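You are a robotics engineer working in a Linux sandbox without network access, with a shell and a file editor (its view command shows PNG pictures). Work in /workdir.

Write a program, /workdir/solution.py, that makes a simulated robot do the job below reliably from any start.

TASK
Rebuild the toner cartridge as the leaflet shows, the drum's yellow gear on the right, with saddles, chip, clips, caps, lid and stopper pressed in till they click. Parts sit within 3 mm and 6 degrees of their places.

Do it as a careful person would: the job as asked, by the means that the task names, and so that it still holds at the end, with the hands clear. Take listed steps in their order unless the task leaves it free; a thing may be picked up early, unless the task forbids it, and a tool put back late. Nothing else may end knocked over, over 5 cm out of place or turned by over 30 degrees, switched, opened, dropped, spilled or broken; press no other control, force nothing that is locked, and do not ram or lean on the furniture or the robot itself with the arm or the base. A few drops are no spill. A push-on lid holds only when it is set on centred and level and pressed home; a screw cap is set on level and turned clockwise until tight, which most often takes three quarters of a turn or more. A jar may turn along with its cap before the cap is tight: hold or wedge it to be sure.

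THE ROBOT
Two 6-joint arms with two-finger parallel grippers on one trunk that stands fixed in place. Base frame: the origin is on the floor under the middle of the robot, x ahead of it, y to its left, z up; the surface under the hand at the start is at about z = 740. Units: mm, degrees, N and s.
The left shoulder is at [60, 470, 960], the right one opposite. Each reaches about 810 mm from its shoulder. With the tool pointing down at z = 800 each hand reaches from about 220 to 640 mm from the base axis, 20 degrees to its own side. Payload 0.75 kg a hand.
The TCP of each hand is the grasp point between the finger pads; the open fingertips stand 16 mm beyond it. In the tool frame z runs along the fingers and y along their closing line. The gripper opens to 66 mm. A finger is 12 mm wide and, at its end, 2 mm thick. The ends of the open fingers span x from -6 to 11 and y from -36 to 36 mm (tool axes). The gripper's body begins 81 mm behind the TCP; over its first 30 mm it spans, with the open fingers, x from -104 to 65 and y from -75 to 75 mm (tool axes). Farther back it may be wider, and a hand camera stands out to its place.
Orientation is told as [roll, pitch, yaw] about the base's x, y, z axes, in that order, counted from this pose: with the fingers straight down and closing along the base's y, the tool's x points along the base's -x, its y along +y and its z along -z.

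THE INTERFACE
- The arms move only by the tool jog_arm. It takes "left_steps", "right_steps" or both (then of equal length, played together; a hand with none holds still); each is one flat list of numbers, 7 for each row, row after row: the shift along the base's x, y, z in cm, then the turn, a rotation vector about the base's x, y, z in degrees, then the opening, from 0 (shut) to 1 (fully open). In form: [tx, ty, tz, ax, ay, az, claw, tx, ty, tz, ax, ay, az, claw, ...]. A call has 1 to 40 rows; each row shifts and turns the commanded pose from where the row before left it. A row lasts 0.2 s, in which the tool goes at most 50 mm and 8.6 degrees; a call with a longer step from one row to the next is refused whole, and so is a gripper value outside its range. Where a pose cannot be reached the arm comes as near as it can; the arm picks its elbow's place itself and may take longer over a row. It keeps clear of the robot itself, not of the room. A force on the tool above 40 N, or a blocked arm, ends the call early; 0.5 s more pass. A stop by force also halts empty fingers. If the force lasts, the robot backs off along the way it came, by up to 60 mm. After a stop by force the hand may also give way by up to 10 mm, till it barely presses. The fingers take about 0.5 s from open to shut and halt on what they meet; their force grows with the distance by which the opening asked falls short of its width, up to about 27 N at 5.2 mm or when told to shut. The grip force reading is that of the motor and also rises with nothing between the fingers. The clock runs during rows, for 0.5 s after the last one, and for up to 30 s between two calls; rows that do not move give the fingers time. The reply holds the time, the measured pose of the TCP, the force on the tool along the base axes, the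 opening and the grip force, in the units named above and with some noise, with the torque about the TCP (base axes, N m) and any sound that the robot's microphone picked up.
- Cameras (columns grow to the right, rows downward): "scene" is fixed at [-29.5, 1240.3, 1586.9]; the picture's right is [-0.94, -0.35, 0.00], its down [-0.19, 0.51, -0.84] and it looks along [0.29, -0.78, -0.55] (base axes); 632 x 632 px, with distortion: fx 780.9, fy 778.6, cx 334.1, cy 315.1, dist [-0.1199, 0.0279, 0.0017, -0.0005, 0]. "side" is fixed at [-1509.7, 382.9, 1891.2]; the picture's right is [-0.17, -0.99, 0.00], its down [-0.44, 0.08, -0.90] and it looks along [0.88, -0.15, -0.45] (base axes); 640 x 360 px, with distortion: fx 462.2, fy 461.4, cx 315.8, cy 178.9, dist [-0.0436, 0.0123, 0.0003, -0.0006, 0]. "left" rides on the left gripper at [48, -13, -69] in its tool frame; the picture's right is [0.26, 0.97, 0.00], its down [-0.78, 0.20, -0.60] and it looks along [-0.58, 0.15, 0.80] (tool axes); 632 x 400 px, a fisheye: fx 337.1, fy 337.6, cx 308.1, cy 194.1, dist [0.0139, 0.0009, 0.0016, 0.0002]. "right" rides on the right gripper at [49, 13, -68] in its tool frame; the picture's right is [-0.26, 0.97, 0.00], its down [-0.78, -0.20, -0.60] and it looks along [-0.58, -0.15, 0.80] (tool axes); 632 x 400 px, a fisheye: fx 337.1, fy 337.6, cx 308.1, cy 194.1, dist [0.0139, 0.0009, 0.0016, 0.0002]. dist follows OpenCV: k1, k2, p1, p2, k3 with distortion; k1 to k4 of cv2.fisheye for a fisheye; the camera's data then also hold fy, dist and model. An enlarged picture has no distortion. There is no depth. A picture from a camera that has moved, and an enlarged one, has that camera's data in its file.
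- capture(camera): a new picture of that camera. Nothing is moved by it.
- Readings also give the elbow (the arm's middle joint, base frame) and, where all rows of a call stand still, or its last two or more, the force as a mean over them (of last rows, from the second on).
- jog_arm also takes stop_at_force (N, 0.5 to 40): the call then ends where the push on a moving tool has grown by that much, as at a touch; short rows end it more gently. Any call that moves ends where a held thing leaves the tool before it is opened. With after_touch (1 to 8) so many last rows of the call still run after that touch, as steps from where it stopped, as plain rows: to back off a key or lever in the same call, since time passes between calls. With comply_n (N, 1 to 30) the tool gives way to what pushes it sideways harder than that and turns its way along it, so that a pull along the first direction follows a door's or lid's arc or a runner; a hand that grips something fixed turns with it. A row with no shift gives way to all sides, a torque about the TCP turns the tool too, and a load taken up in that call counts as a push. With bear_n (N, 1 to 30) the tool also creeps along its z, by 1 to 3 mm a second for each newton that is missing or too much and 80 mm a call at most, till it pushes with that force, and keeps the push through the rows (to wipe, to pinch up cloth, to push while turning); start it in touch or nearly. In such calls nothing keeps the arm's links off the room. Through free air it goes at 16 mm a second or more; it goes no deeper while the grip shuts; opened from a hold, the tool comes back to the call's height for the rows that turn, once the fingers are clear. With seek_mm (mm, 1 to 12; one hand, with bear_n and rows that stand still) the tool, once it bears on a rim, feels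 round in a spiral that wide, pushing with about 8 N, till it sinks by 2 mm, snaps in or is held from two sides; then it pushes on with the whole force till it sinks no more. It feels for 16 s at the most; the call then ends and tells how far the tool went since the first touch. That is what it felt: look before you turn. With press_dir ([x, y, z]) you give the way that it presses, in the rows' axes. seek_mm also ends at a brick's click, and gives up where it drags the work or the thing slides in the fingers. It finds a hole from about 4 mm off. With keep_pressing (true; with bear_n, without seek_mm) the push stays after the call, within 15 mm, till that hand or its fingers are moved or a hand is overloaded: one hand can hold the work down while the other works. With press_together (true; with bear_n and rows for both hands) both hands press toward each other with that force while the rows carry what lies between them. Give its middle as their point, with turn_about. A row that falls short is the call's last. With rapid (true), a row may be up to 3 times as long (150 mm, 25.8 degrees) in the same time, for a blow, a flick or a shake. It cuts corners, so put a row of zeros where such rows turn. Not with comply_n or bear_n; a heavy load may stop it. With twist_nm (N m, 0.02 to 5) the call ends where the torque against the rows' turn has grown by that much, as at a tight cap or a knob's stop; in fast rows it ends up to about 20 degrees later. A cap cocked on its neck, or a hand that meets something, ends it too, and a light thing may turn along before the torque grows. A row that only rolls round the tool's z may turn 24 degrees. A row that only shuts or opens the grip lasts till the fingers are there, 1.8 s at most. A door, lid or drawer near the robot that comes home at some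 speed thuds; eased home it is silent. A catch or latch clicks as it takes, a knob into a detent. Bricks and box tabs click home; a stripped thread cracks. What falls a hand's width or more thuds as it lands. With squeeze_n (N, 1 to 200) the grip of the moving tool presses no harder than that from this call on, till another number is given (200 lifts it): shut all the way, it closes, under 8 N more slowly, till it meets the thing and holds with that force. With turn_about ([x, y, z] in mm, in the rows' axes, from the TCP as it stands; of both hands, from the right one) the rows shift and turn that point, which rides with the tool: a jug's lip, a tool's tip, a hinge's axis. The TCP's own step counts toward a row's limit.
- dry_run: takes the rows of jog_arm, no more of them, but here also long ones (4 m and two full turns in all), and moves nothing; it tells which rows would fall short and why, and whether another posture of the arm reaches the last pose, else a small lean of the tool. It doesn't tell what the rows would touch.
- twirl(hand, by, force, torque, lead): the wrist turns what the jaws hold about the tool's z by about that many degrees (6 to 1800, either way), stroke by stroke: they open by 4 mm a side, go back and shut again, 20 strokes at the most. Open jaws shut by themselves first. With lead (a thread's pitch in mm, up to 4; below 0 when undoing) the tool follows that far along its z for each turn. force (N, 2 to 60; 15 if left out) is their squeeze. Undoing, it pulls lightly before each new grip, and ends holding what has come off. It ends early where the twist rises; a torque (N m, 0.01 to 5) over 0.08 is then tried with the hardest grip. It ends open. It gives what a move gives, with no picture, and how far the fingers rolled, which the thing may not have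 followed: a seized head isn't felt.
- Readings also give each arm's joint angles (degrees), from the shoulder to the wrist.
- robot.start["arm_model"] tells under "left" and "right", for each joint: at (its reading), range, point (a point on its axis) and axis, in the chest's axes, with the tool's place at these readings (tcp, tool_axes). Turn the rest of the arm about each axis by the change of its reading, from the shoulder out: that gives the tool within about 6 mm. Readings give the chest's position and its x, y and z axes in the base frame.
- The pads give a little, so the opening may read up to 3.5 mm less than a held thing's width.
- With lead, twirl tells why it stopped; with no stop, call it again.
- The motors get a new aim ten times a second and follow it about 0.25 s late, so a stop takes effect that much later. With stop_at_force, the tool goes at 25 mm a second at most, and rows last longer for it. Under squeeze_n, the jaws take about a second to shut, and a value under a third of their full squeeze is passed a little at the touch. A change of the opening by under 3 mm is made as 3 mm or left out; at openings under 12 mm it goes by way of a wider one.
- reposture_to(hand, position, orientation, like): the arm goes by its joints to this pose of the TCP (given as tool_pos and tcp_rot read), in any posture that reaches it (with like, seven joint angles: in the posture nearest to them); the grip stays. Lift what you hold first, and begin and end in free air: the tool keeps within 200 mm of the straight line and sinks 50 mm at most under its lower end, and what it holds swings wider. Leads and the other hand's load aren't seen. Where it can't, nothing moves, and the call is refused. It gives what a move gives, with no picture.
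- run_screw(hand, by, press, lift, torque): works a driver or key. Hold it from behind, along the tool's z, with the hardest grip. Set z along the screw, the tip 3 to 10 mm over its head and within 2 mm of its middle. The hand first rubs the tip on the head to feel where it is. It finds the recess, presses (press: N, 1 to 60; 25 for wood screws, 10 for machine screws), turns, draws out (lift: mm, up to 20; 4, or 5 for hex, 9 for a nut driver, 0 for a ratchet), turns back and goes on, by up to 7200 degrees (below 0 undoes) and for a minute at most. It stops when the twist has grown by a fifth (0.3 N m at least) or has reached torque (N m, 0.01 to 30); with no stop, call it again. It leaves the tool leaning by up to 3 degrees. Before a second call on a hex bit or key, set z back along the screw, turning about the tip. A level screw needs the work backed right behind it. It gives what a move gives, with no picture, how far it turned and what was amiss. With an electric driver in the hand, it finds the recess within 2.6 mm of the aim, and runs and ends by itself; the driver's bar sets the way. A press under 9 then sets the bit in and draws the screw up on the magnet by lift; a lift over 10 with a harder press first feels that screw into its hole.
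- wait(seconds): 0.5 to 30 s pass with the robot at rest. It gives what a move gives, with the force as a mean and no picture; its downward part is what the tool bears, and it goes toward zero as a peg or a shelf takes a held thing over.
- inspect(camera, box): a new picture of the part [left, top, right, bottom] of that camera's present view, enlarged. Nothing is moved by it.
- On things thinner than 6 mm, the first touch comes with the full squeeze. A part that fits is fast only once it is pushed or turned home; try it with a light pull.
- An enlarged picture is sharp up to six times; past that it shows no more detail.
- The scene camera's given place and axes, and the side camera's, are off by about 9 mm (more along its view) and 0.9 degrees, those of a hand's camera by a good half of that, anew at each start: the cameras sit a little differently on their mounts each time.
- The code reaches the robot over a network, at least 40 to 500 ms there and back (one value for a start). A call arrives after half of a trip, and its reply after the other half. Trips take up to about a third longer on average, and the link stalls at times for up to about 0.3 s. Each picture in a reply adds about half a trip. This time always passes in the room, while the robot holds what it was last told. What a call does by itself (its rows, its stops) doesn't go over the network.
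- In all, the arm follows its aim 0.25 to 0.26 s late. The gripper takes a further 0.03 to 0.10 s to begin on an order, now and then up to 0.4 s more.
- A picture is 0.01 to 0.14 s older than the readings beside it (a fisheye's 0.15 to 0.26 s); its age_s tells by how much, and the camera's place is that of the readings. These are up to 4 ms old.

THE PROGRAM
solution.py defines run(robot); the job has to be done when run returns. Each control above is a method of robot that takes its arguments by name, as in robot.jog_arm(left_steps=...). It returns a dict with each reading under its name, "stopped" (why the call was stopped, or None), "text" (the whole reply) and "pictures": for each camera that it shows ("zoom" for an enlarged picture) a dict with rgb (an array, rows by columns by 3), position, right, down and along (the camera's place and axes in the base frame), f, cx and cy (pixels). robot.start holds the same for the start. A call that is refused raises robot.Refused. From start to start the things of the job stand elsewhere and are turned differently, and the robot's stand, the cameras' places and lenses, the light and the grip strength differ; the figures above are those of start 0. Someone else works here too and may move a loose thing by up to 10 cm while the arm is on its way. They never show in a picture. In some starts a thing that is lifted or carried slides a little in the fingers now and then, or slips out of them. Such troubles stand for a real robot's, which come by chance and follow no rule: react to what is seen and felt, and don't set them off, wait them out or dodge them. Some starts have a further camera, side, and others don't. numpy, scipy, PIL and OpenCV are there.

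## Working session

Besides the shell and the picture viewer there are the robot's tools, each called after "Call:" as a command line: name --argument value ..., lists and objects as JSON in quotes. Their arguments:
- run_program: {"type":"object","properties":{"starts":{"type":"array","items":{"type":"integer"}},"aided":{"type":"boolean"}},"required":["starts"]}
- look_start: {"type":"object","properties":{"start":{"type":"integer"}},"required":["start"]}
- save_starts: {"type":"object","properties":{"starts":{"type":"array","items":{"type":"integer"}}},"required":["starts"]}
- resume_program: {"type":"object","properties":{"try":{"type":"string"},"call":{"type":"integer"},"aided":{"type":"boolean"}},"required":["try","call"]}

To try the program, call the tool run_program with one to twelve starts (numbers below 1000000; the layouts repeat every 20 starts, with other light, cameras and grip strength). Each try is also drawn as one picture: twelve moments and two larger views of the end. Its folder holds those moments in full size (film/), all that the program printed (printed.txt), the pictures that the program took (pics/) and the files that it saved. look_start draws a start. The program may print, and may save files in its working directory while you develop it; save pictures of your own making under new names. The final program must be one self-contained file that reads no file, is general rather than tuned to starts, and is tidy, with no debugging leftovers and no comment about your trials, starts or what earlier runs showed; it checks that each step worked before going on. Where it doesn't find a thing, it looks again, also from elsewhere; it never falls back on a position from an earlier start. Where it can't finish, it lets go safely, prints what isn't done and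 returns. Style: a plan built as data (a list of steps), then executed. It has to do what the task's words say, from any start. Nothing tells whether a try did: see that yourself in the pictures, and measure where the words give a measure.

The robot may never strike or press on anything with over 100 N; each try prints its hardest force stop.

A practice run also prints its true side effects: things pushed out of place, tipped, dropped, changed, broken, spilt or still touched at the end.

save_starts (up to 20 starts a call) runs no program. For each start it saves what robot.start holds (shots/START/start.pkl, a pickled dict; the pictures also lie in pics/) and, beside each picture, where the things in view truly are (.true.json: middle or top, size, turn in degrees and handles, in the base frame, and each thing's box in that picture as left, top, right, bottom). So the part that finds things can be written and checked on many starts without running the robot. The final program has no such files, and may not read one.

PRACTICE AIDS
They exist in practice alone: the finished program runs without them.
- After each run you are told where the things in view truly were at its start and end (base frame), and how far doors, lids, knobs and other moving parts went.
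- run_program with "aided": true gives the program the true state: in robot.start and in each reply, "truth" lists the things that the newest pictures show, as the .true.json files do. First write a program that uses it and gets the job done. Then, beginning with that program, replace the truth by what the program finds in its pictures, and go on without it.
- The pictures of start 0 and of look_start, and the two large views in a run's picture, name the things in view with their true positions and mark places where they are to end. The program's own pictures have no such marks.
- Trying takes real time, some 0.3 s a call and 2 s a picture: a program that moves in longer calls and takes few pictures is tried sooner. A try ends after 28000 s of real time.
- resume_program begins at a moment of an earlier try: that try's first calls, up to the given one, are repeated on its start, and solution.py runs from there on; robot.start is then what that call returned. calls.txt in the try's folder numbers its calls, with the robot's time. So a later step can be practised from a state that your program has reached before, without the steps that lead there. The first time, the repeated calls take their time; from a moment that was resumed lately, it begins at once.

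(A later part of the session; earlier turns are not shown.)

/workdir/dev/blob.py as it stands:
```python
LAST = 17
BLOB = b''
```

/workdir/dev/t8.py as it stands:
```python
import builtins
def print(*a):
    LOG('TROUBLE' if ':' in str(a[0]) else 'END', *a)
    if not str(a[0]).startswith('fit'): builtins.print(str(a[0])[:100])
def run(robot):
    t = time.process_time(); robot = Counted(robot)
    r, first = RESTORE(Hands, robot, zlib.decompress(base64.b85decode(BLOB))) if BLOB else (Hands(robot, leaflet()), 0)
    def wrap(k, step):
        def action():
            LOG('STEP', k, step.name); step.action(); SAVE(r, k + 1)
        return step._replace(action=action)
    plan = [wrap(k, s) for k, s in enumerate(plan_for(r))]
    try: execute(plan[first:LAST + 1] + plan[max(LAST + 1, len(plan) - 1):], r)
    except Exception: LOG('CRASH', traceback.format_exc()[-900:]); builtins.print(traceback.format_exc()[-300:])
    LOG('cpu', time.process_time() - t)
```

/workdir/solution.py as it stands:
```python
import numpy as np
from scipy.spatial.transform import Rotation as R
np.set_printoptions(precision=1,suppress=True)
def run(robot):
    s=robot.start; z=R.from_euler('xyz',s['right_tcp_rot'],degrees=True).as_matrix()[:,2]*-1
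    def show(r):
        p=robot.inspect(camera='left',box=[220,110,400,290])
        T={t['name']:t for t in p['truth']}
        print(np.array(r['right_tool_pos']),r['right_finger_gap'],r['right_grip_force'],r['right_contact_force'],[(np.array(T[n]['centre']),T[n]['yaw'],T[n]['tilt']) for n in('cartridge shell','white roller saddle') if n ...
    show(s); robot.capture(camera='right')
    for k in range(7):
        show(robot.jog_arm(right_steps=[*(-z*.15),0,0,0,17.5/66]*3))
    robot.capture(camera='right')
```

```bash
cd /workdir; ls dev dev/src; wc -l dev/src/*; cat dev/mk.sh dev/build.sh; cat dev/src/10_geometry* dev/src/20_solid*
```

```text
dev:
a1.py
a2.py
a3.py
ba.pkl
ba.py
base.py
blob.py
build.sh
cal.py
devlog.py
ed.py
ffing.py
ffing0.py
ffing2.py
fhand.py
fing.pkl
fkin.py
fkin2.py
fkin3.py
fkin4.py
flong.py
frack.py
froll.py
fshell.py
fsmall.py
geo.py
kin.py
kin_012_start16.pkl
kin_012_start3.pkl
kin_012_start5.pkl
lib.py
m.png
m1.png
mk.sh
mont.py
mount.pkl
paints.pkl
paints.py
paints2.py
photo.py
pic.py
plansim.py
plot.py
ps1.txt
ps2.txt
psall.sh
r0.txt
r1.txt
rank.py
sheet.py
shell.pkl
show.sh
small.pkl
smoke.py
src
src_v1
src_v2
t1.py
t10.py
t2.py
t3.py
t4.py
t5.py
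t6.py
t7.py
t8.py
t9.py
t_a.py
t_b.py
true16.py
v1.py
vd.py
wire.py
zm.py

dev/src:
10_geometry.py
20_solid.py
30_parts.py
40_arm.py
50_vision.py
60_rig.py
70_senses.py
75_planner.py
80_hands.py
90_plan.py
   59 dev/src/10_geometry.py
  142 dev/src/20_solid.py
  148 dev/src/30_parts.py
  190 dev/src/40_arm.py
  297 dev/src/50_vision.py
  126 dev/src/60_rig.py
  269 dev/src/70_senses.py
  162 dev/src/75_planner.py
  285 dev/src/80_hands.py
   59 dev/src/90_plan.py
 1737 total
#!/bin/bash
# mk.sh LAST [run step]: dev build that ends after step LAST, resumed from the state saved in that run before that step
cd /workdir; python3 - "$@" <<'PY'
import sys,glob,zlib,base64,re
a=sys.argv[1:]; blob=b''
if len(a)>1:
    d=glob.glob('runs/%s*'%a[1])[0]; c=int(re.search(r'\[(\d+)\] STATE %s\n'%a[2],open(d+'/log.txt').read()).group(1)); print('resume',d,'call',c)
    blob=base64.b85encode(zlib.compress(open(d+'/state%04d.pkl'%c,'rb').read()))
open('dev/blob.py','w').write('LAST = %s\nBLOB = %r\n'%(a[0],blob))
PY
dev/build.sh dev/devlog.py dev/blob.py ${MAIN:-dev/t8.py}
#!/bin/bash
# build.sh [extra files]: concatenates the sources into solution.py
cd /workdir; python3 - "$@" <<'PY'
import glob,sys
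open('solution.py','w').write('\n\n\n'.join(open(f).read().strip('\n') for f in sorted(glob.glob('dev/src/*.py'))+sys.argv[1:])+'\n')
PY
python3 -m py_compile solution.py && wc -l solution.py; rm -rf __pycache__
from collections import namedtuple
from functools import cache, cached_property, partial
from itertools import product

import cv2
import numpy as np
from scipy.linalg import block_diag
from scipy.optimize import least_squares
from scipy.spatial.transform import Rotation

TABLE = 740.0
X, Y, Z = np.eye(3)


class Trouble(Exception):
    """A step did not work out; it may be tried again."""


# ---------------------------------------------------------------- poses (4 x 4, mm and degrees)

def unit(v):
    return v / np.maximum(np.linalg.norm(v, axis=-1, keepdims=True), 1e-12)


def shift(*v):
    T = np.eye(4)
    T[:3, 3] = np.ravel(v)
    return T


def turn(vector):
    T = np.eye(4)
    T[:3, :3] = cv2.Rodrigues(np.radians(np.asarray(vector, float)))[0]
    return T


def inv(T):
    return np.linalg.inv(T)


def apply(T, points):
    return np.asarray(points, float) @ T[:3, :3].T + T[:3, 3]


def nudge(T, step):
    """T shifted by step[:3] and turned about its own origin by step[3:], along the outer axes."""
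    moved = turn(step[3:]) @ T
    moved[:3, 3] = T[:3, 3] + step[:3]
    return moved


def step_between(A, B):
    """The step that nudges A onto B."""
    return np.r_[B[:3, 3] - A[:3, 3], Rotation.from_matrix(B[:3, :3] @ A[:3, :3].T).as_rotvec(degrees=True)]


def heading(v):
    return np.degrees(np.arctan2(v[1], v[0]))

# ---------------------------------------------------------------- solids made of convex pieces

# A piece spans two rings of corners. Of a round one only the outline shows; a shiny one shows no true edges.
Piece = namedtuple('Piece', 'a b paint round shiny', defaults=(None, False, False))


def prism(axis, low, high, outline, paint=None):
    outline = np.array(outline, float)
    return Piece(np.insert(outline, axis, low, 1), np.insert(outline, axis, high, 1), paint)


def rectangle(x0, x1, y0, y1, z):
    return np.array([(x0, y0, z), (x1, y0, z), (x1, y1, z), (x0, y1, z)], float)


def box(x0, x1, y0, y1, z0, z1, paint=None):
    return Piece(rectangle(x0, x1, y0, y1, z0), rectangle(x0, x1, y0, y1, z1), paint)


def rod(axis, low, high, radius, paint=None, at=(0, 0), taper=0.0, shiny=False):
    count = 12 if radius < 5 else 24
    angles = np.arange(count) * 2 * np.pi / count
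    ring = np.c_[np.cos(angles), np.sin(angles)]
    return Piece(np.insert(at + ring * radius, axis, low, 1), np.insert(at + ring * (radius - taper), axis, high, 1),
                 paint, True, shiny)


def mirrored(pieces, axis=0):
    flip = 1 - 2 * np.eye(3)[axis]
    return pieces + [p._replace(a=p.a * flip, b=p.b * flip) for p in pieces]


def spaced(length, pitch):
    count = max(1, round(length / pitch))
    return (np.arange(count) + 0.5) / count


def faces_of(piece):
    """The corner lists of a piece's sides, then of its two ends."""
    a, b = piece.a, piece.b
    return [np.array([a[i - 1], a[i], b[i], b[i - 1]]) for i in range(len(a))] + [a, b]


class Solid:
    """A union of pieces, with sample points on its edges (rim) and on its faces (skin)."""

    def __init__(self, pieces, pitch):
        self.pieces = pieces
        self.corners = np.concatenate([np.r_[p.a, p.b] for p in pieces])
        self.low, self.high = self.corners.min(0), self.corners.max(0)
        self.middle, self.radius = (self.low + self.high) / 2, np.linalg.norm(self.high - self.low) / 2
        planes = [[self.plane(face, p) for face in faces_of(p)] for p in pieces]
        self.first = np.cumsum([0] + [len(group) for group in planes[:-1]])
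        self.planes = np.concatenate(planes).astype('f4')
        self.sample_edges(planes, pitch)
        self.sample_faces(planes, 2.5 * pitch)
        self.probes = np.r_[self.corners, self.rim[::2], self.skin]

    @staticmethod
    def plane(face, piece):
        normal = unit(np.cross(face, np.roll(face, -1, 0)).sum(0))
        normal *= np.sign((face.mean(0) - np.r_[piece.a, piece.b].mean(0)) @ normal)
        return np.r_[normal, normal @ face.mean(0)]

    def sample_edges(self, planes, pitch):
        rows = []
        for p, group in zip(self.pieces, planes):
            n = len(p.a)
            for i in range(n):
                for u, v, other, soft in ((p.a[i - 1], p.a[i], n, False), (p.b[i - 1], p.b[i], n + 1, False),
                                          (p.a[i], p.b[i], (i + 1) % n, p.round)):
                    length = np.linalg.norm(v - u)
                    if length > 0.3 and not p.shiny:
                        same = np.r_[(v - u) / length, group[i][:3], group[other][:3], soft]
                        rows += [np.r_[u + (v - u) * s, same] for s in spaced(length, pitch * np.clip(length / 40, 1, 2))]
        rows = np.array(rows)
        at, along, one, two, soft = *np.split(rows[:, :12], 4, 1), rows[:, 12] > 0
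        filled = sum((self.depth(at + 0.08 * (np.cos(t) * one + np.sin(t) * np.cross(along, one))) < 0).astype(int)
                     for t in (np.arange(24) + 0.5) * np.pi / 12)
        keep = np.where(soft, self.depth(at + 0.1 * unit(one + two)) > 0, (filled != 12) & (filled < 23))
        self.rim, self.along, self.sides, self.soft = at[keep], along[keep], (one[keep], two[keep]), soft[keep]

    def sample_faces(self, planes, pitch):
        rows, paints = [], []
        for p, group in zip(self.pieces, planes):
            for face, plane in zip(faces_of(p), group):
                if len(face) == 4:
                    u, v = face[1] - face[0], face[2] - face[3]
                    points = [(face[0] + u * s) * (1 - t) + (face[3] + v * s) * t
                              for s in spaced(np.linalg.norm(u), pitch)
                              for t in spaced(np.linalg.norm(face[3] - face[0]), pitch)]
                else:
                    centre = face.mean(0)
                    points = [centre + (corner - centre) * s for corner in face[::2]
                              for s in spaced(np.linalg.norm(corner - centre), pitch)]
                rows += [np.r_[point, plane[:3]] for point in points]
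                paints += [p.paint] * len(points)
        rows = np.array(rows)
        keep = self.depth(rows[:, :3] + 0.05 * rows[:, 3:]) > 0
        self.skin, self.normals, self.paints = rows[keep, :3], rows[keep, 3:], np.array(paints)[keep]

    def depth(self, points):
        """Roughly how far outside the points are; negative inside."""
        return np.maximum.reduceat(points.astype('f4') @ self.planes[:, :3].T - self.planes[:, 3], self.first, 1).min(1)

    def hides(self, eye, points, grow=-0.04):
        room = (self.planes[:, 3] + grow - self.planes[:, :3] @ eye).astype('f4')
        rate = (points - eye).astype('f4') @ self.planes[:, :3].T
        ahead = rate > -1e-6
        cross = room / np.where(np.abs(rate) < 1e-6, 1e-6, rate)
        enter = np.maximum.reduceat(np.where(ahead, 0, cross), self.first, 1)
        leave = np.minimum.reduceat(np.where(ahead, cross, 1), self.first, 1)
        return (enter < np.minimum(leave, 1)).any(1)

    def outline(self, eye, most):
        """Points of the edges that show from the eye, and the edges' directions there."""
        one, two = (((eye - self.rim) * side).sum(1) > 0 for side in self.sides)
        shown = thinned(np.flatnonzero(np.where(self.soft, one != two, one | two)), 2 * most)
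        shown = shown[~self.hides(eye, self.rim[shown])]
        return self.rim[shown], self.along[shown]


def thinned(items, most):
    return items[np.linspace(0, len(items) - 1, min(len(items), most)).astype(int)]


# A solid at a pose, and how many millimetres others must keep away from it.
Body = namedtuple('Body', 'solid pose margin', defaults=(0.0,))


def touches(movers, obstacles, margin=0.0):
    for mover in movers:
        centre = apply(mover.pose, mover.solid.middle)
        for solid, pose, own_margin in obstacles:
            near, back = margin + mover.margin + own_margin, inv(pose)
            spot = apply(back, centre)
            if np.linalg.norm(spot - np.clip(spot, solid.low, solid.high)) < mover.solid.radius + near:
                points = apply(back @ mover.pose, mover.solid.probes)
                points = points[((points > solid.low - near) & (points < solid.high + near)).all(1)]
                if len(points) and solid.depth(points).min() < near:
                    return True
    return False
```

```bash
cd /workdir; cat dev/src/30_parts* dev/src/40_arm*
```

```text
# ---------------------------------------------------------------- the things of the job
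# Each is drawn as it sits in the cartridge: x to the right, y from the front to the back, z up.

def shell_pieces():
    def tower(x0, x1, y0, y1, front, back, knee, top):
        return prism(0, x0, x1, [(y0, 4), (y1, 4), (y1, knee), (y1 - back, top), (y0 + front, top), (y0, knee)])

    def pocket(x, y, half_x, half_y, wall, top):
        def section(middle, half, k):
            return [(middle + k * (half + out), z) for out, z in ((0, 4), (wall, 4), (wall, top), (1, top), (0, top - 1.6))]
        return ([prism(1, y - half_y - wall, y + half_y + wall, section(x, half_x, k)) for k in (-1, 1)]
                + [prism(0, x - half_x, x + half_x, section(y, half_y, k)) for k in (-1, 1)])

    end = [box(122, 132, -58.1, -37, 4, 21.8), tower(122, 132, -37, -21.3, 0, 2, 37, 40),
           box(122, 132, -21.3, -12.5, 4, 28), tower(122, 132, -12.5, 0.75, 2, 2, 37, 40),
           box(122, 132, 0.75, 7.55, 4, 24), tower(122, 132, 7.55, 16.7, 2, 0, 37, 40),
           box(122, 132, 16.7, 20.1, 4, 30), box(129, 132, 20.1, 58.3, 4, 32),
           tower(117.4, 129, 22.1, 35.85, 0, 2.5, 20, 24), box(117.4, 129, 35.85, 42.6, 4, 13),
           tower(117.4, 129, 42.6, 55.25, 2.5, 0, 20, 24), box(105.85, 118.2, -54.7, -42.3, 4, 29.8),
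           rod(2, 29.8, 41, 2.1, at=(112, -48.5), shiny=True), *pocket(108, -27.95, 6.25, 7.25, 2.6, 9)]
    end += [rod(2, 40, 47, 2.3, at=(127.5, y), taper=0.9) for y in (-28.9, 12.2)]
    end += [box(x - 0.5, x + 0.5, -58.1, 20.1, 4, 5) for x in (16.1, 48.3, 80.5)]
    rest = [box(-132, 132, -60.8, 58.3, 0.4, 4), box(-132, 132, -60.8, -58.1, 4, 21.8), box(-129, 129, 20.1, 22.1, 4, 32),
            box(-129, 129, 55.25, 58.3, 4, 32), box(-85.9, -53.8, -77.1, -60.8, 0.4, 4),
            *pocket(-69.85, -69.05, 10.3, 4.3, 3, 12)]
    return [p._replace(paint='black') for p in mirrored(end) + rest]


def saddle_pieces(paint):
    prong = prism(0, -6, 6, [(3.4, 9.5), (7, 9.5), (7, 15), (4.85, 15), (3.4, 12.9)], paint)
    return [box(-6, 6, -7, 7, 0, 9.5, paint), *mirrored([prong], 1)]


SHAPES = {
    'shell': shell_pieces(),
    'rack': [box(-85, 85, -104, 104, 0, 4, 'wood'), *mirrored([box(63, 77, -100, 100, 4, 20)._replace(shiny=True)])],
    'white saddle': saddle_pieces('white'),
    'blue saddle': saddle_pieces('blue'),
    'chip': [box(-10, 10, -3.9, 3.9, 0, 22, 'green'), *mirrored([box(1.5, 7.6, -4.05, -3.9, 11, 19.1, 'yellow')])],
    'charge roller': [rod(0, -100.7, 100.7, 6, 'black'), rod(0, -114, 114, 3, shiny=True)],
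    'developer roller': [rod(0, -113, 113, 7, 'brown'), *mirrored([rod(0, 113, 121.2, 6.7, 'white')]),
                         rod(0, -131, 131, 3, shiny=True)],
    'drum': [rod(0, -113, 113, 12, 'teal'), rod(0, 113, 121.2, 11.6, 'yellow'), rod(0, -121.2, -113, 12, 'black'),
             rod(0, -131, 131, 4, shiny=True)],
    'auger': [rod(0, -112.5, 112.5, 4.6, 'white'), *mirrored([rod(0, 112.5, 115.5, 6.3, 'white')]),
              rod(0, -127, 127, 2.9, 'white')],
    'lid': [box(-128.6, 128.6, -16.2, 16.2, 0, 5, 'black'), box(-132, 132, -19, 19, 5, 9, 'black'),
            box(-32, 32, -7, 7, 9, 21, 'blue'), box(-102, -58, -8, 8, 9, 9.1, 'white'),
            rod(2, 9, 9.1, 12.5, at=(85, 0)), rod(2, 9.1, 9.2, 7.3, at=(85, 0))],
    'wiper': [box(-120, 120, -9, 9, 0, 2, 'grey'), box(-94.7, 94.7, -9, -7.4, 2, 12), box(-104, 104, 9, 17.8, 0, 1.9, 'amber'),
              *mirrored([rod(2, 2, 2.1, 3.2, at=(112, 0))])],
    'stopper': [rod(2, 0, 6, 7, 'red'), rod(2, 6, 8.5, 11, 'red'), rod(2, 8.5, 20, 8, 'red'), rod(2, 20, 21, 8, 'red', taper=1)],
    'cap': [box(-6, 6, -26, 26, 0, 7.8, 'grey'), box(-5.9, 5.9, -25.9, 25.9, 7.8, 11.8, 'grey'),
            rod(2, 11.8, 18.5, 2.4, 'grey'), rod(2, 18.5, 20, 2.4, 'grey', taper=0.9),
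            *mirrored([rod(2, -0.1, 0, 2.9, at=(0, 20.6))], 1)],
    'clip': [rod(2, 0, 9, 6.55, 'yellow'), rod(2, 9, 12, 6.45, 'yellow'), rod(2, 12, 13, 6.45, 'yellow', taper=1)],
    'cover': [box(-134, 134, -24, 24, 7, 9.5, 'orange'), *mirrored([box(-116, 116, 22, 24, 0, 7, 'orange')], 1),
              *mirrored([rod(2, 9.5, 9.6, 3.2, at=(127.5, 0))])],
}
RACK = 16.0


def upright(up):
    """The turn that brings a direction to the vertical."""
    up = unit(np.array(up, float))
    axis = np.cross(up, Z) if abs(up[2]) < 1 else X
    return turn(unit(axis) * np.degrees(np.arccos(up[2])))


def about(axis, step, through=(0, 0, 0)):
    return np.array([shift(through) @ turn(axis * a) @ shift(-np.array(through)) for a in np.arange(0, 360, step)])


class Kind:
    """What is known of a kind of thing.

    ups: the directions that may point up where it lies, the likeliest first
    same: the turns that leave it as it was
    grips: where the fingers may meet it: (middle, closing direction, width)
    """

    def __init__(self, name, ups, same, grips, rolls=False):
        self.name, self.same, self.grips, self.rolls = name, same, grips, rolls
        self.long = max(np.ptp(np.r_[p.a, p.b], axis=0).max() for p in SHAPES[name]) > 100
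        self.solid = Solid(SHAPES[name], 1.5 if self.long else 0.6)
        self.rests = [self.lying(upright(up)) for up in ups]
        self.rests += [shift(Z * RACK) @ self.rests[0]] if rolls else []

    def turnings(self, rest, step):
        """The rest turned about the vertical in such steps, without those that look alike."""
        alike = np.sum(self.same[:, :3, :3] @ rest[2, :3] @ rest[2, :3] > 0.999)
        return about(Z, step)[:max(1, round(360 / step / alike))] @ rest

    def lying(self, R):
        """The pose, so turned, on the table with its middle over the origin."""
        middle = apply(R, self.solid.middle)
        return shift(-middle[0], -middle[1], TABLE - round(apply(R, self.solid.corners)[:, 2].min() * 2 - 0.4) / 2) @ R


def along(reach, y, z, width):
    return [((x, y, z), Y, width) for x in (0, -reach / 3, reach / 3, -2 * reach / 3, 2 * reach / 3, -reach, reach)]


def roller(name, width, ends_alike=True):
    same = np.concatenate([about(X, 10) @ end for end in (TWICE if ends_alike else ONCE)])
    return Kind(name, [Z], same, along(51, 0, 0, width), rolls=True)


ONCE, TWICE, ROUND = about(Z, 360), about(Z, 180), about(Z, 15)
KINDS = {kind.name: kind for kind in [
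    Kind('shell', [Z], ONCE, along(60, -59.4, 15, 2.7) + along(60, 56.8, 25, 3) + [((x, -6, 33), X, 10) for x in (-127, 127)]),
    Kind('rack', [Z], TWICE, []),
    *[Kind(name, [X, Z, Y, -Z], TWICE, [((2, 0, 11.5), Y, 14), ((0, 0, 9), Y, 14), ((0, 0, 6), X, 12)])
      for name in ('white saddle', 'blue saddle')],
    Kind('chip', [-Y, Z, Y, X, -X, -Z], ONCE, [((0, -1, 16), X, 20), ((0, 0, 11), X, 20), ((0, 0, 13), Y, 8)]),
    roller('charge roller', 12), roller('developer roller', 14), roller('drum', 24, False), roller('auger', 14),
    Kind('lid', [Z], ONCE, along(21, 0, 17.5, 14) + along(90, 0, 7.5, 38)),
    Kind('wiper', [Z], ONCE, along(75, -8.2, 9.5, 1.6)),
    Kind('stopper', [Z, (1, 0, -0.25), -Z], ROUND, [((0, 0, 16), Y, 16)]),
    Kind('cap', [X, Z, Y, (0.8, 0, -0.6)], TWICE, [((0, 0, 7), Y, 52), ((0, 0, 7), X, 12)]),
    Kind('clip', [Z, X, -Z], ROUND, [((0, 0, 7), Y, 13)]),
    Kind('cover', [Z], TWICE, along(96, 0, 8, 48)),
]}


class Part:
    """A thing of the job: where it belongs in the shell's frame, and where it was last seen.

    entry: how high above its seat it first meets what guides it there
    push: the most force in N with which it is pressed till it clicks; none for a part that is only laid in
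    drop: how high above its seat it is let go, since the fingers have no room lower down
    """

    def __init__(self, kind, seat=(0, 0, 0), entry=0.0, push=0, drop=0.0):
        self.kind, self.seat, self.entry, self.push, self.drop = KINDS[kind], shift(seat), entry, push, drop
        self.name, self.solid = kind, self.kind.solid
        self.ends = np.array([self.solid.middle + X * k * self.solid.high[0] * self.kind.long for k in (-1, 1)])
        self.pose = None
        self.sure = self.fitted = False
        self.failed = []

    @property
    def middle(self):
        return apply(self.pose, self.solid.middle)

    @property
    def body(self):
        return Body(self.solid, self.pose)

# ---------------------------------------------------------------- the arms

UPPER_ARM, FOREARM, HAND = np.hypot(300, 60), 300.0, 199.75
CRANK = np.degrees(np.arctan2(60, 300))
LOWEST = np.array([-120, -95, 30, -150, 15, -165])
HIGHEST = np.array([120, 66, 170, 150, 118, 165])
SAG = np.array([0, -1.5, -0.3, 0, -0.15, 0])
STICTION = np.array([0.22, 0.68, 0.28, 0.08, 0.05, 0.2])
STIFFNESS = np.array([43, 265, 227, 78, 37, 10.4])
FULL_GAP = 66.0
STILL = [np.zeros(6)]

FINGER = Solid([Piece(rectangle(-1.8, 7.8, 0, 1.6, 16),
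                      np.array([(-16.5, 3.5, -28), (23, 3.5, -28), (17.5, 19, -28), (-11.5, 19, -28)])),
                Piece(rectangle(-16.5, 23, 3.5, 19, -28), rectangle(-24, 24, 4, 22, -45)),
                box(-18, 24, 2, 20, -68, -45)], 1.5)
PALM = Solid([box(-18, 24, -74, 74, -98, -68), box(42, 65, -25, 25, -95, -70), box(-28, 28, -28, 28, -200, -98),
              prism(1, -22, 22, [(-98.5, -95.7), (-60.5, -113.5), (-20, -110), (-20, -134), (-70, -134), (-108, -116.5)])], 4)
UPPER_LINK = Solid([box(-45, 45, -45, 45, 60, UPPER_ARM + 35)], 10)
FORE_LINK = Solid([box(-30, FOREARM + 30, -35, 35, -30, 30)], 10)


class FingerEdges:
    """The edges of both fingers that show in the hand's own camera."""
    CORNERS = np.array([(15.7, 16.1, -20.2), (7.9, 1.58, 16.2), (7.8, 0.18, 15.95), (-1.65, -0.08, 15.2), (-13.5, 3.1, -19.8)])
    middle, radius = np.array([3, 0, 8.0]), 10.0

    def __init__(self, gap):
        rows = np.array([np.r_[a + (b - a) * s + Y * gap / 2, unit(b - a)] for a, b in zip(self.CORNERS, self.CORNERS[1:])
                         for s in spaced(np.linalg.norm(b - a), 0.5)])
        self.rows = np.r_[rows, rows * [1, -1, 1, 1, -1, 1]]

    def outline(self, eye, most):
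        return np.split(thinned(self.rows, most), 2, 1)


def fingers(tool, gap, margin=0.0):
    return [Body(FINGER, tool @ np.diag([1, k, 1, 1]) @ shift(Y * gap / 2), margin) for k in (1, -1)]


class Arm:
    """One arm. Joint angles are true ones (readings plus offset) unless they are named otherwise."""

    def __init__(self, robot, hand):
        self.robot, self.hand = robot, hand
        self.side = 1.0 if hand == 'right' else -1.0
        self.shoulder = np.array([60, -470 * self.side, 960.0])
        self.mount = self.seen_mount = shift(47.8, 12.67 * self.side, -69.45) @ turn(Z * (90 + 14.9 * self.side)) @ turn(X * -36.67)
        self.offset = np.zeros(6)
        self.opening = FULL_GAP
        self.lens = robot.start['pictures'][hand]
        self.twin = self.held = self.grasp = None
        self.clicked = False
        self.note(robot.start)
        self.aim = self.angles

    def note(self, reply):
        tool = np.eye(4)
        tool[:3, :3] = Rotation.from_euler('xyz', reply[self.hand + '_tcp_rot'], degrees=True).as_matrix() * [-1, 1, -1]
        tool[:3, 3] = reply[self.hand + '_tool_pos']
        self.reading = self.solve(tool)
        self.gap = reply[self.hand + '_finger_gap']
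        self.reply = reply

    @property
    def angles(self):
        return self.reading + self.offset

    @property
    def tool(self):
        return self.forward(self.angles)

    def frames(self, q):
        """The poses of the upper arm at the shoulder, the forearm at the elbow, the wrist and the tool."""
        upper = shift(self.shoulder) @ turn(Z * self.side * q[0]) @ turn(Y * (q[1] + CRANK))
        fore = upper @ shift(0, 0, UPPER_ARM) @ turn(Y * (q[2] - CRANK - 90))
        wrist = fore @ shift(FOREARM, 0, 0) @ turn(X * self.side * q[3]) @ turn(Y * q[4]) @ turn(X * self.side * q[5])
        return upper, fore, wrist, wrist @ shift(HAND, 0, 0) @ turn(Y * 90)

    def forward(self, q):
        return self.frames(q)[3]

    def bodies(self, q, gap):
        upper, fore, _, tool = self.frames(q)
        return fingers(tool, gap) + [Body(PALM, tool, 4), Body(FORE_LINK, fore, 10), Body(UPPER_LINK, upper, 10)]

    def solve(self, T):
        """Joint angles for one tool pose or a stack of them; the elbow is straight where it is too far."""
        x, z = T[..., :3, 0], T[..., :3, 2]
        w = T[..., :3, 3] - HAND * z - self.shoulder
        d = np.minimum(np.linalg.norm(w, axis=-1), UPPER_ARM + FOREARM - 1e-6)
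        swing = np.arctan2(w[..., 1], w[..., 0])
        inner = np.arccos(np.clip((UPPER_ARM ** 2 + d * d - FOREARM ** 2) / (2 * UPPER_ARM * d), -1, 1))
        lift = np.arctan2(np.hypot(w[..., 0], w[..., 1]), w[..., 2]) - inner
        bend = np.arccos(np.clip((d * d - UPPER_ARM ** 2 - FOREARM ** 2) / (2 * UPPER_ARM * FOREARM), -1, 1))
        fore = np.stack([np.sin(lift + bend) * np.cos(swing), np.sin(lift + bend) * np.sin(swing),
                         np.cos(lift + bend)], -1)
        across = np.stack([-np.sin(swing), np.cos(swing), 0 * swing], -1)
        roll = np.arctan2((z * across).sum(-1), -(z * np.cross(fore, across)).sum(-1))
        pitch = np.arccos(np.clip((z * fore).sum(-1), -1, 1))
        spin = np.arctan2((fore * np.cross(z, x)).sum(-1), -(fore * x).sum(-1))
        q = np.degrees(np.stack([swing, lift, bend, roll, pitch, spin], -1))
        return q * [self.side, 1, 1, self.side, 1, self.side] + [0, -CRANK, CRANK, 0, 0, 0]

    def strain(self, T):
        """How awkward tool poses are for this arm; infinite where they cannot be reached."""
        q = self.solve(T)
        room = np.minimum(q - LOWEST, HIGHEST - q)
        cost = (np.maximum(1 - room / [20, 10, 30, 40, 20, 20], 0) ** 2).sum(-1) + (q[..., 3] / 120) ** 2
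        return np.where(room.min(-1) >= 0, cost, np.inf)

    def jacobian(self, point):
        """The step of a point that rides with the tool for a degree of each joint, as columns."""
        local = inv(self.tool) @ shift(point)
        return np.array([step_between(shift(point), self.forward(self.angles + 0.01 * e) @ local) for e in np.eye(6)]).T * 100

    def yielding(self, point, force):
        """How far each joint's command must lie beyond it for that point to push with that force."""
        return np.degrees(np.degrees(force @ self.jacobian(point)[:3] / 1000) / STIFFNESS)

    def line(self, start, goal, pace=12.0):
        """Joint angles along a straight line that starts and ends gently; pace in mm a row."""
        step = step_between(start, goal)
        length = max(np.linalg.norm(step[:3]), np.linalg.norm(step[3:]) * 5)
        return [self.solve(nudge(start, step * s)) for s in eased(length / pace)]

    def sweep(self, start, goal, pace=30.0):
        """Joint angles that change evenly, starting and ending gently."""
        d = np.abs(goal - start)
        length = max(10 * np.hypot(d[0], d[1] + d[2] / 2) + 4 * (d[3] + d[4]), 5 * np.hypot(d[1:5].sum(), d[0] + d[5]))
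        return [start + (goal - start) * s for s in eased(length / pace)]

    def follow(self, path, hold=False, trust=1.0):
        """Play joint angles. Each joint is led by as much as it sticks, and let go of at the end unless it is to hold.
        By what the joints then miss their goal, with so much trust, their commands were off."""
        at, way, aims = self.angles, np.zeros(6), []
        for q in path:
            moving = np.abs(q - at) > 0.03
            at, way = np.where(moving, q, at), np.where(moving, np.sign(q - at), way)
            aims.append(at + way * STICTION)
        self.command(aims + [aims[-1]] * 2 + ([] if hold else [aims[-1], at]))
        self.aim = self.aim + trust * (self.angles - at)

    def advance(self, step):
        """Go on by a step the way that the joints already pull. Only rows that do not turn are followed finely."""
        change = self.solve(shift(step) @ self.tool) - self.angles
        count = max(1, round(np.linalg.norm(step) / 2))
        self.command([self.aim + change * k / count for k in range(1, count + 1)] + [self.aim + change] * 2, turning=False)

    def approach(self, goal, way, points, within):
        """Come up to a goal along a way, again and again till the points, given in the tool's frame, are on course."""
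        start = shift(-way * 7) @ goal
        for attempt in range(12):
            self.follow(self.line(self.tool, start, 6) + self.line(start, goal, 3), hold=True, trust=0.6 if attempt else 1.0)
            miss = np.linalg.norm(np.cross(apply(self.tool, points) - apply(goal, points), way), axis=1).max()
            if miss < within * (1 + attempt / 10):
                break
        LOG('    approach', attempt + 1, miss)

    def relax(self):
        self.command([self.angles] * 2)

    def command(self, aims, turning=True):
        """Take the joints' commands through these angles."""
        poses = [self.forward(q - self.offset + SAG) for q in [self.aim, *aims]]
        rows, self.aim = [], aims[-1]
        for a, b in zip(poses, poses[1:]):
            step = step_between(a, b) * np.repeat([1, turning], 3)
            count = int(max(np.linalg.norm(step[:3]) / 48, np.linalg.norm(step[3:]) / 8.3)) + 1
            rows += [step / count] * count
        self.play(rows)

    def play(self, rows):
        """Send rows (mm and degrees)."""
        claw = float(np.clip(self.opening / FULL_GAP, 0, 1))
        for k in range(0, len(rows), 40):
            flat = [float(v) for row in rows[k:k + 40] for v in (*row[:3] / 10, *row[3:], claw)]
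            self.note(self.robot.jog_arm(**{self.hand + '_steps': flat}))
            self.twin.note(self.reply)
            self.clicked |= 'snap' in self.reply['text']
            if self.reply['stopped']:
                self.aim = self.angles
                raise Trouble('the %s arm was stopped: %s' % (self.hand, self.reply['stopped']))


def eased(rows):
    count = int(rows * 1.5) + 2
    return (1 - np.cos(np.pi * np.arange(1, count + 1) / count)) / 2
```

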